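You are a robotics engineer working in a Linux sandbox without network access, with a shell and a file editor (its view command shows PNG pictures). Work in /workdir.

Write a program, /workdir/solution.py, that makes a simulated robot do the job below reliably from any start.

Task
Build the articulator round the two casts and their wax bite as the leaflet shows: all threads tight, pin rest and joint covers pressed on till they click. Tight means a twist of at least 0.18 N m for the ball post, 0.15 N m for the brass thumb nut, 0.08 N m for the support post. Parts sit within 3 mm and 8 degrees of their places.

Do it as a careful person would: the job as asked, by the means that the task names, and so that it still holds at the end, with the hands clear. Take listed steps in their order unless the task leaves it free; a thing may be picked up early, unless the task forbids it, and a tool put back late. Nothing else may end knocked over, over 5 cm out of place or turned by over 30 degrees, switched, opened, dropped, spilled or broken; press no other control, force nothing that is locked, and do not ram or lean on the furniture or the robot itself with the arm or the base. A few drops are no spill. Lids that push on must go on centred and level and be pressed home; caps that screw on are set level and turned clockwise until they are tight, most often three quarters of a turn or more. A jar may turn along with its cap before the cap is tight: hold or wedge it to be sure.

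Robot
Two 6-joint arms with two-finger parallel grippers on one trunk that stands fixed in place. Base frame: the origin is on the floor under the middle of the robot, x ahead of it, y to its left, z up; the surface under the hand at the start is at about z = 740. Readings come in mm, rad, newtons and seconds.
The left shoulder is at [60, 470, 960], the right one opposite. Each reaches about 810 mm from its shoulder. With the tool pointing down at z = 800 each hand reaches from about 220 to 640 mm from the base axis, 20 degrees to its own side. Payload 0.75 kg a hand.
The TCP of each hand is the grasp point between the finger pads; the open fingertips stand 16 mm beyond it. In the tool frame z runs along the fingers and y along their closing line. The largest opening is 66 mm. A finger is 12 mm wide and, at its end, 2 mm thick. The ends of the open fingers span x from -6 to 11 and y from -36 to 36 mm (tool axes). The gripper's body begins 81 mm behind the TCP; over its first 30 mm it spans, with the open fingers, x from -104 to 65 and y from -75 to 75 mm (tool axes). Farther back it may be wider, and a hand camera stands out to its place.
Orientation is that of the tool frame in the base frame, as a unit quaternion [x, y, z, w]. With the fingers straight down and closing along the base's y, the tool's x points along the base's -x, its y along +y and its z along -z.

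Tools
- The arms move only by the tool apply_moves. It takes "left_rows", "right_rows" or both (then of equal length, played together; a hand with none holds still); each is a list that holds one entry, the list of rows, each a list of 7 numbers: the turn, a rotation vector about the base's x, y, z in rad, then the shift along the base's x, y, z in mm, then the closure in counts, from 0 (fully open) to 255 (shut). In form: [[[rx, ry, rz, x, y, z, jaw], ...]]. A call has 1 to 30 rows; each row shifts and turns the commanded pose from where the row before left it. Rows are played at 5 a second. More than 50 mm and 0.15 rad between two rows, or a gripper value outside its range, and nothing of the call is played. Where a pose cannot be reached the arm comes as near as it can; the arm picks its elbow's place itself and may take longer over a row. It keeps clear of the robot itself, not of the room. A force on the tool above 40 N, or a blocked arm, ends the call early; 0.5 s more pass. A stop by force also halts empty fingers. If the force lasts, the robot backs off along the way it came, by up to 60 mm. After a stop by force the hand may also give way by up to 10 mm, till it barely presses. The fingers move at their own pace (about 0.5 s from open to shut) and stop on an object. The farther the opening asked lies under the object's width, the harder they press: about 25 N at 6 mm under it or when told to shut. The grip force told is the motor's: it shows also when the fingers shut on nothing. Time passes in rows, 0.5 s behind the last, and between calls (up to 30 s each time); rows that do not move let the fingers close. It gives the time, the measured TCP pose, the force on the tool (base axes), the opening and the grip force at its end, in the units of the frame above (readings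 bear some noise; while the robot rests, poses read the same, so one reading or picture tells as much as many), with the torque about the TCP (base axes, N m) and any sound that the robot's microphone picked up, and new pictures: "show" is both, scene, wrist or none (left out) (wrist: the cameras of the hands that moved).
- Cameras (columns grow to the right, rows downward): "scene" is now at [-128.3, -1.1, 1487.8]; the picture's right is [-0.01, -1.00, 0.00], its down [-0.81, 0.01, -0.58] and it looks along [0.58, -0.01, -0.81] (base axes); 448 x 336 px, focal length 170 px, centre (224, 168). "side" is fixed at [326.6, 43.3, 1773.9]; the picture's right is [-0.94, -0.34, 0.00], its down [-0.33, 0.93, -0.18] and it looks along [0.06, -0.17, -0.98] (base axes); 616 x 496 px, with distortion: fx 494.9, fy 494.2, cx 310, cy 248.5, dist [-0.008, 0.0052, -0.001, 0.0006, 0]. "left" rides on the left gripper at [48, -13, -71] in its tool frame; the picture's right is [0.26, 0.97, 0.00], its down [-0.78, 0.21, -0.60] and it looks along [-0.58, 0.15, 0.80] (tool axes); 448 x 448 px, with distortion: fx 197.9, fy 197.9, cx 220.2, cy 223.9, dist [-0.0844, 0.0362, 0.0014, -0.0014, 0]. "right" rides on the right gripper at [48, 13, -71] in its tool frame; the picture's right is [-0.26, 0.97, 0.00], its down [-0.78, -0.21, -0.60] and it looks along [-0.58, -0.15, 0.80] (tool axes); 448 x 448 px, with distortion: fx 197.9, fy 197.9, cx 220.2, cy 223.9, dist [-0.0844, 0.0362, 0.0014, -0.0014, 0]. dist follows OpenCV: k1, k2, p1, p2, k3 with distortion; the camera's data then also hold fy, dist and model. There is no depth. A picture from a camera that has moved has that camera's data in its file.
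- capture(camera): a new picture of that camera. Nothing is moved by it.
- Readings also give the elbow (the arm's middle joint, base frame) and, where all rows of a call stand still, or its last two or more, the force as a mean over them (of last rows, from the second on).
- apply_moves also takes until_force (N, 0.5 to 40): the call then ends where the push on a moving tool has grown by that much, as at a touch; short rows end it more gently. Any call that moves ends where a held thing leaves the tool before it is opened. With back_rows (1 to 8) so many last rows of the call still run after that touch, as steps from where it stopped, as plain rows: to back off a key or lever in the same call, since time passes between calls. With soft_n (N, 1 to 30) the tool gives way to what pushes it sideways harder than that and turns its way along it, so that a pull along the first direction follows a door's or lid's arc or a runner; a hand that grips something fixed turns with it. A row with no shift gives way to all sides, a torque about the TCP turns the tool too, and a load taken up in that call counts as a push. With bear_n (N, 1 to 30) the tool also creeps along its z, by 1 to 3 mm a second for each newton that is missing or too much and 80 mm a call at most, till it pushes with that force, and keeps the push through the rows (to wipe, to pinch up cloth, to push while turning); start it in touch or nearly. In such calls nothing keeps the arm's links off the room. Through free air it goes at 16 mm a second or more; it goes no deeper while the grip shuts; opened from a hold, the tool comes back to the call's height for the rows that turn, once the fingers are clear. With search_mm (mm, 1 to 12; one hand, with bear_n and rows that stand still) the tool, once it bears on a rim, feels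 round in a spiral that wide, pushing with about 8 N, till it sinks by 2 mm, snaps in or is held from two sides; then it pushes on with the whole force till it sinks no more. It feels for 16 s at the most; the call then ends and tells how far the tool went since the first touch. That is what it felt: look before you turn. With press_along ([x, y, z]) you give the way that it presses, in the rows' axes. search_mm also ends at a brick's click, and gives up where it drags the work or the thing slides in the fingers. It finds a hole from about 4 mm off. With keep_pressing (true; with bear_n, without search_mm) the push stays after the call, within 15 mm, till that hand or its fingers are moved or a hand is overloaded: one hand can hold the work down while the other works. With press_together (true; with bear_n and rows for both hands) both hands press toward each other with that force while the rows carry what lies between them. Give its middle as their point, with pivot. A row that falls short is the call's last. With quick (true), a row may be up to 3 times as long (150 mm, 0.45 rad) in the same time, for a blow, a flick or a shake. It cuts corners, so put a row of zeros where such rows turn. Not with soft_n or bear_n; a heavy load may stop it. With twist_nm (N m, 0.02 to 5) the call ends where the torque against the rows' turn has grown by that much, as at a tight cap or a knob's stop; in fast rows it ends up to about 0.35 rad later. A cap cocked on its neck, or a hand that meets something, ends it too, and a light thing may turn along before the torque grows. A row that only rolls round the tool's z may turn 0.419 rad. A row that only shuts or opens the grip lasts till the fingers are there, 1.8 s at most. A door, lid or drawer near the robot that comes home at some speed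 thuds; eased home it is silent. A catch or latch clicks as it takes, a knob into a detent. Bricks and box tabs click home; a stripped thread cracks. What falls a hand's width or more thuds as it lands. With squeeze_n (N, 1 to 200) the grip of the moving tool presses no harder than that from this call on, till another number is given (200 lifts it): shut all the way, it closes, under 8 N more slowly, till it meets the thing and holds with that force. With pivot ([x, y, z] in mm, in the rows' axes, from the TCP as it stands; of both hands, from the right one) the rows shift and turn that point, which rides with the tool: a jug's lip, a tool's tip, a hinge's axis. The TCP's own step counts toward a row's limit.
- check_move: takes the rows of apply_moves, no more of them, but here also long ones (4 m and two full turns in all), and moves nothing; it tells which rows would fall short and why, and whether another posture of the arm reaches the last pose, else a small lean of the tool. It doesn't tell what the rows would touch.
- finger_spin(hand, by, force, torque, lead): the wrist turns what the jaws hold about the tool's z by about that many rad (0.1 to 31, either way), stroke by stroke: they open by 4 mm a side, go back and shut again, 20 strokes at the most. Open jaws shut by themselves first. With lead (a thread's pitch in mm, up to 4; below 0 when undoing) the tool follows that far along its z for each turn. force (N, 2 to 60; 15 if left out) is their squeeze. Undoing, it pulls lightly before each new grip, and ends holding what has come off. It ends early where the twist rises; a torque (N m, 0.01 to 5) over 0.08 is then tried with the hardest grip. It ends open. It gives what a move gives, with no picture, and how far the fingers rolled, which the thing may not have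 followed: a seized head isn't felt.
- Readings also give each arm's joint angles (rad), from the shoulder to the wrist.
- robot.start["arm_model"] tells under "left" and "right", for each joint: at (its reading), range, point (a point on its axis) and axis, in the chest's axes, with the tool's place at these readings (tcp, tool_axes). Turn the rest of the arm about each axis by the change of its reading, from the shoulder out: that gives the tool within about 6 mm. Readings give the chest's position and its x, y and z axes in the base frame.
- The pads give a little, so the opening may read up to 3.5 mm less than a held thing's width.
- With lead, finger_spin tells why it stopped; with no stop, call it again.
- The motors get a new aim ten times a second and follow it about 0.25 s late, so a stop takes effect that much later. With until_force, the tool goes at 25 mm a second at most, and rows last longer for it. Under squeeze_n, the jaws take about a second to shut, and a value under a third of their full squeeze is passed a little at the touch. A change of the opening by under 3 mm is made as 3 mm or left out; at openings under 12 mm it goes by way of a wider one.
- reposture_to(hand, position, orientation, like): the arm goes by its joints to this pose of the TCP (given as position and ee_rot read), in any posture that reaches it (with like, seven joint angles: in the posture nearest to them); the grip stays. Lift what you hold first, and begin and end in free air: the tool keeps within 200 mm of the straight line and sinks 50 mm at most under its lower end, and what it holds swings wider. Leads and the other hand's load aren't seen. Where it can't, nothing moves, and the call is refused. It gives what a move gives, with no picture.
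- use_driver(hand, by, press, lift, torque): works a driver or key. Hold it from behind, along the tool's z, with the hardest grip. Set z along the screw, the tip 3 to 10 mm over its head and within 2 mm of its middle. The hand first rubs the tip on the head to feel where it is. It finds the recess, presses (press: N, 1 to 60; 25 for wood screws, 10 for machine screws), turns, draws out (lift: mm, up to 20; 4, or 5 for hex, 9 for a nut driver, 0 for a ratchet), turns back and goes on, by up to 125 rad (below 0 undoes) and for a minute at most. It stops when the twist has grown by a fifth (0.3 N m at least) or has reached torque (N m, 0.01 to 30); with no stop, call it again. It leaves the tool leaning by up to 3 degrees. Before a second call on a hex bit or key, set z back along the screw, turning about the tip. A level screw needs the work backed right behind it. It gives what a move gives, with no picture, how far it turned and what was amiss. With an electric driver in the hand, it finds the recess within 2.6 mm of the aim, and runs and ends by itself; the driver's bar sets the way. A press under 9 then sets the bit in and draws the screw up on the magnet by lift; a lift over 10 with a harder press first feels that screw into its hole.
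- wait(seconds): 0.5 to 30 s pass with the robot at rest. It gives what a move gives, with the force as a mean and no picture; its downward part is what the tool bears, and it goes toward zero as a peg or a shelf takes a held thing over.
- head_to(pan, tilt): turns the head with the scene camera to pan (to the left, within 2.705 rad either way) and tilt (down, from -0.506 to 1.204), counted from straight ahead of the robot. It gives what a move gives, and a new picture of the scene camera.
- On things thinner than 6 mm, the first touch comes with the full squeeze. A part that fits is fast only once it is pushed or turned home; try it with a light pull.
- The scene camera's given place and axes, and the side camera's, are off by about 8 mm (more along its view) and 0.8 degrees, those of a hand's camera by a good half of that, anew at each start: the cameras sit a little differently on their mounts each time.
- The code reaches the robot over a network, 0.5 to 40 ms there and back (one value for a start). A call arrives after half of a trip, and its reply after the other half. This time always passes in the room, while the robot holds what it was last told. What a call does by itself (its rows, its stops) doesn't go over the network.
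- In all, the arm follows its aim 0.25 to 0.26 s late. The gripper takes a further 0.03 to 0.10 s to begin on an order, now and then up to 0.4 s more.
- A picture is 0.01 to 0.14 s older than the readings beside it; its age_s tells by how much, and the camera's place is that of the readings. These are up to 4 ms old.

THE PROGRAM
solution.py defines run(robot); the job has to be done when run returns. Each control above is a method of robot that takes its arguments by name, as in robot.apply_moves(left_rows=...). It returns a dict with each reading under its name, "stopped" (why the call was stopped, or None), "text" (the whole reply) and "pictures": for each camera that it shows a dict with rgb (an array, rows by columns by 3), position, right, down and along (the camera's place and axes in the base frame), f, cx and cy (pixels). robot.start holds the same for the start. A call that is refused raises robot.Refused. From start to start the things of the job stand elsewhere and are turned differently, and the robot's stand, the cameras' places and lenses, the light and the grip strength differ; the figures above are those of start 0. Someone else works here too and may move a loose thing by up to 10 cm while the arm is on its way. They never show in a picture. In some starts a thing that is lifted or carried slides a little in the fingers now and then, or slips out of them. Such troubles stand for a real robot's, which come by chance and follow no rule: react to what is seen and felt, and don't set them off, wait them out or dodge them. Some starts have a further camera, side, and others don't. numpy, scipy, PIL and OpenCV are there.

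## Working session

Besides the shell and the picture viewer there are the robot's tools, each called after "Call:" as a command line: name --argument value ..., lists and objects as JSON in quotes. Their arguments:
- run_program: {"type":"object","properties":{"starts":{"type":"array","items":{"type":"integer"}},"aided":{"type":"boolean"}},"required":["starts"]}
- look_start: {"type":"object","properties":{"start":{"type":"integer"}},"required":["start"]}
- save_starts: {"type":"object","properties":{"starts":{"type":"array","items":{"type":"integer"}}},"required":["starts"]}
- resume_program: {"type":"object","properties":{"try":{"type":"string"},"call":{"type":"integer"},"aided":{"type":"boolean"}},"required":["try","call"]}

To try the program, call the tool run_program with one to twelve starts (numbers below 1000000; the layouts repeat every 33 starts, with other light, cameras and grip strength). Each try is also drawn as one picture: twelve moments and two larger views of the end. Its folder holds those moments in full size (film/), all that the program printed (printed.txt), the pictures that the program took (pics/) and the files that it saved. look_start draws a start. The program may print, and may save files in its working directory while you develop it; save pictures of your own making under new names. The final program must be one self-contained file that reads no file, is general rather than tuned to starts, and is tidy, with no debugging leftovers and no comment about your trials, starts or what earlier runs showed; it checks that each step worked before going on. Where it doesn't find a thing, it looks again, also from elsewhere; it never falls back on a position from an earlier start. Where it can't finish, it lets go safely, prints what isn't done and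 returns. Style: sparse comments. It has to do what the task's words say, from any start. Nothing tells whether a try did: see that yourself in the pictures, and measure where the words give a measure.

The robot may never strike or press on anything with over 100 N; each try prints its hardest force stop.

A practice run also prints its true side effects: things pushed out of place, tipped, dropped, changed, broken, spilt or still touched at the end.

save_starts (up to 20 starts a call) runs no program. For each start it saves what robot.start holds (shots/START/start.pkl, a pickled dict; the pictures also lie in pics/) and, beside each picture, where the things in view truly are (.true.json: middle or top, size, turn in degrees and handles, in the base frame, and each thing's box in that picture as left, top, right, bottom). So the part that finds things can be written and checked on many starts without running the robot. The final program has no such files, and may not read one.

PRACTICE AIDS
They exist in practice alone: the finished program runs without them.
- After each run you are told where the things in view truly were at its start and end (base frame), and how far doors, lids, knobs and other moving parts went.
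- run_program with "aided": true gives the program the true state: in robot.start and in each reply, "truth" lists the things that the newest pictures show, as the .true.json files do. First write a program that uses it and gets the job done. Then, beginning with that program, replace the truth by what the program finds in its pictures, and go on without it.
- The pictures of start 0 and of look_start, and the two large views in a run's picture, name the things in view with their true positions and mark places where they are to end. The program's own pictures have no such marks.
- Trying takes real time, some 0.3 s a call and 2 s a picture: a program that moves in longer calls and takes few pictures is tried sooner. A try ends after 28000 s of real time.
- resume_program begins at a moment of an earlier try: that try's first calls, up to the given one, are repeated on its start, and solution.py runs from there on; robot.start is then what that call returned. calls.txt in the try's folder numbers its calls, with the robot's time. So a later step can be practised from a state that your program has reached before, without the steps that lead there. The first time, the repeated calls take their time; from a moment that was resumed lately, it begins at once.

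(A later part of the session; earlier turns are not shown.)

View /workdir/v/a.png

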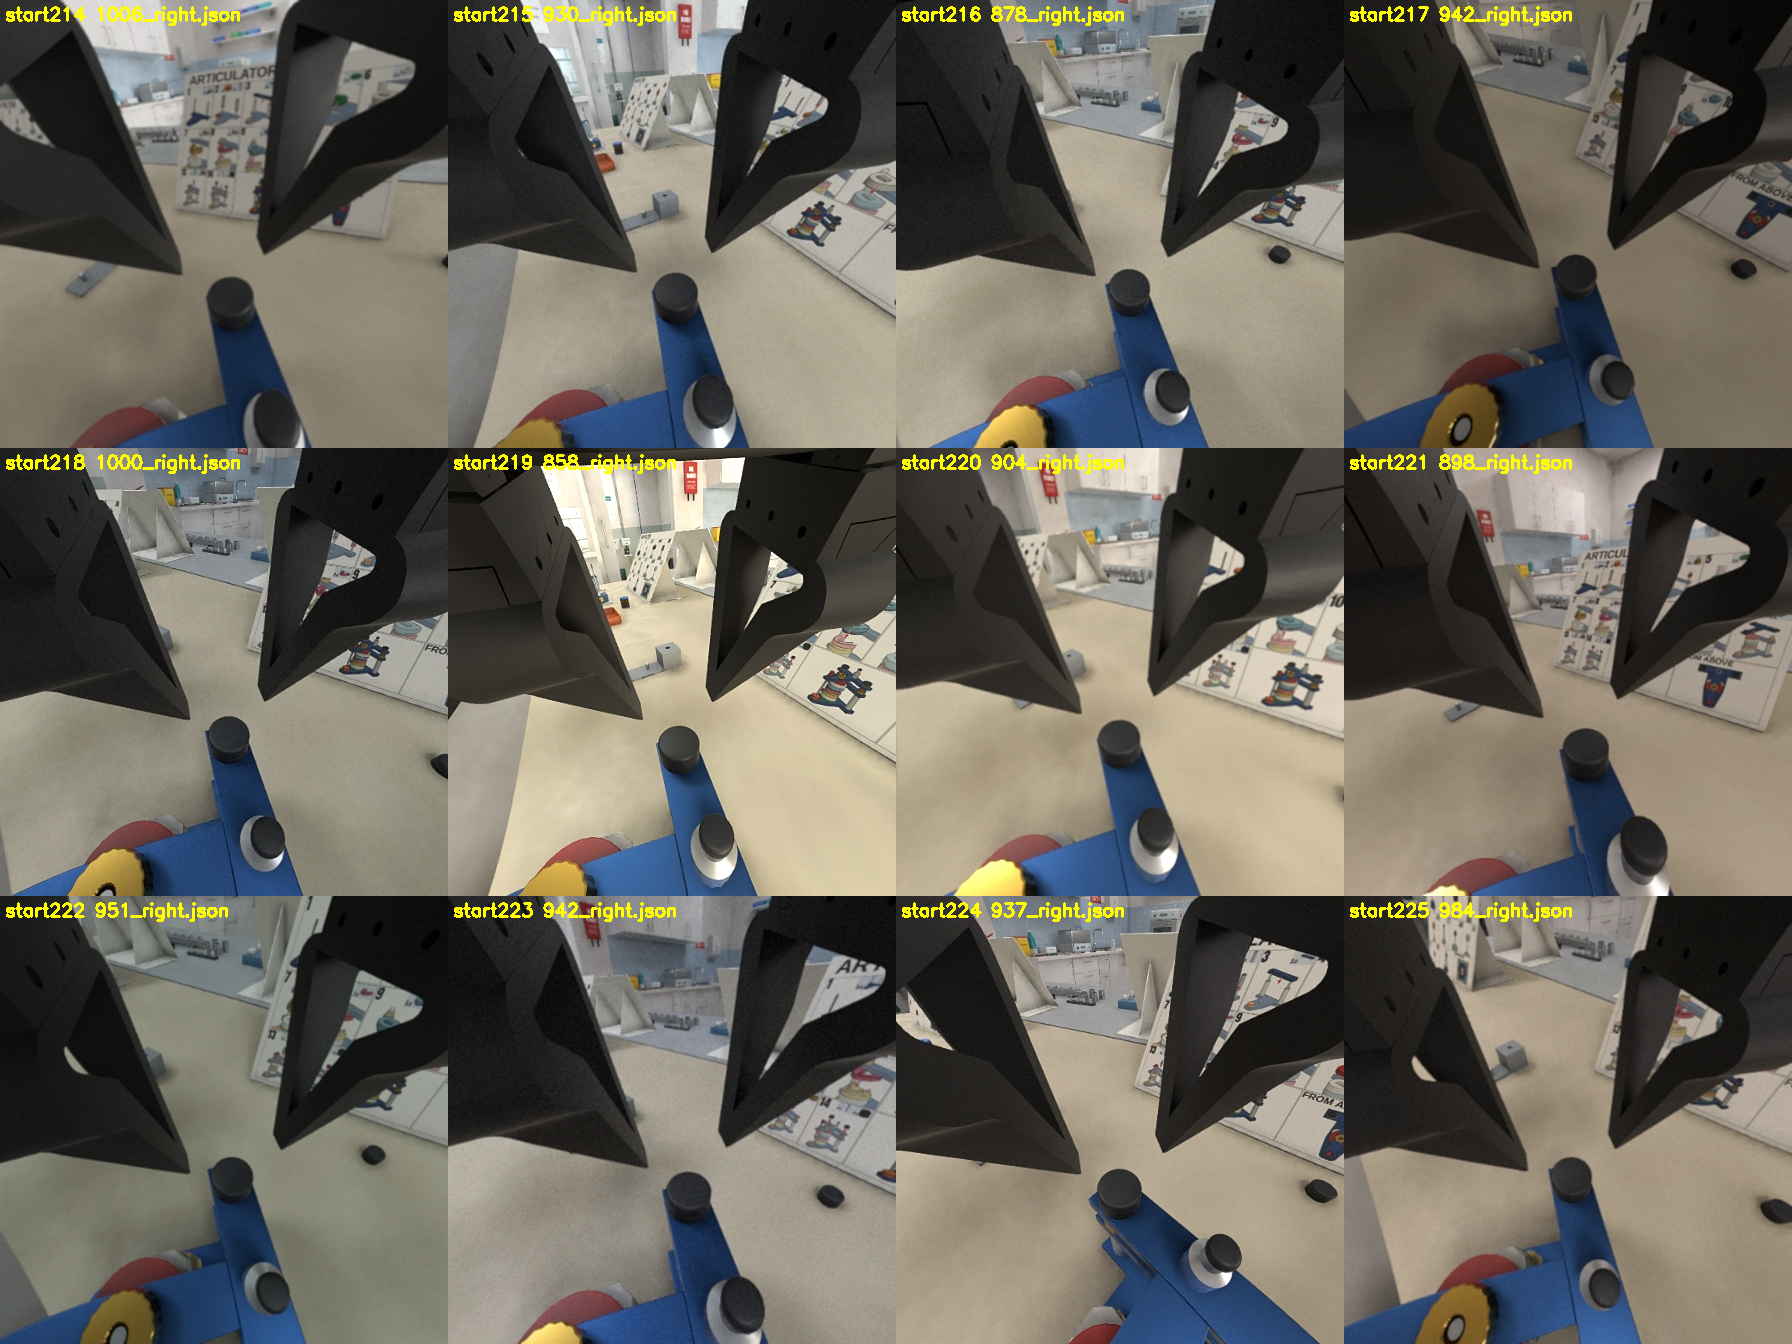

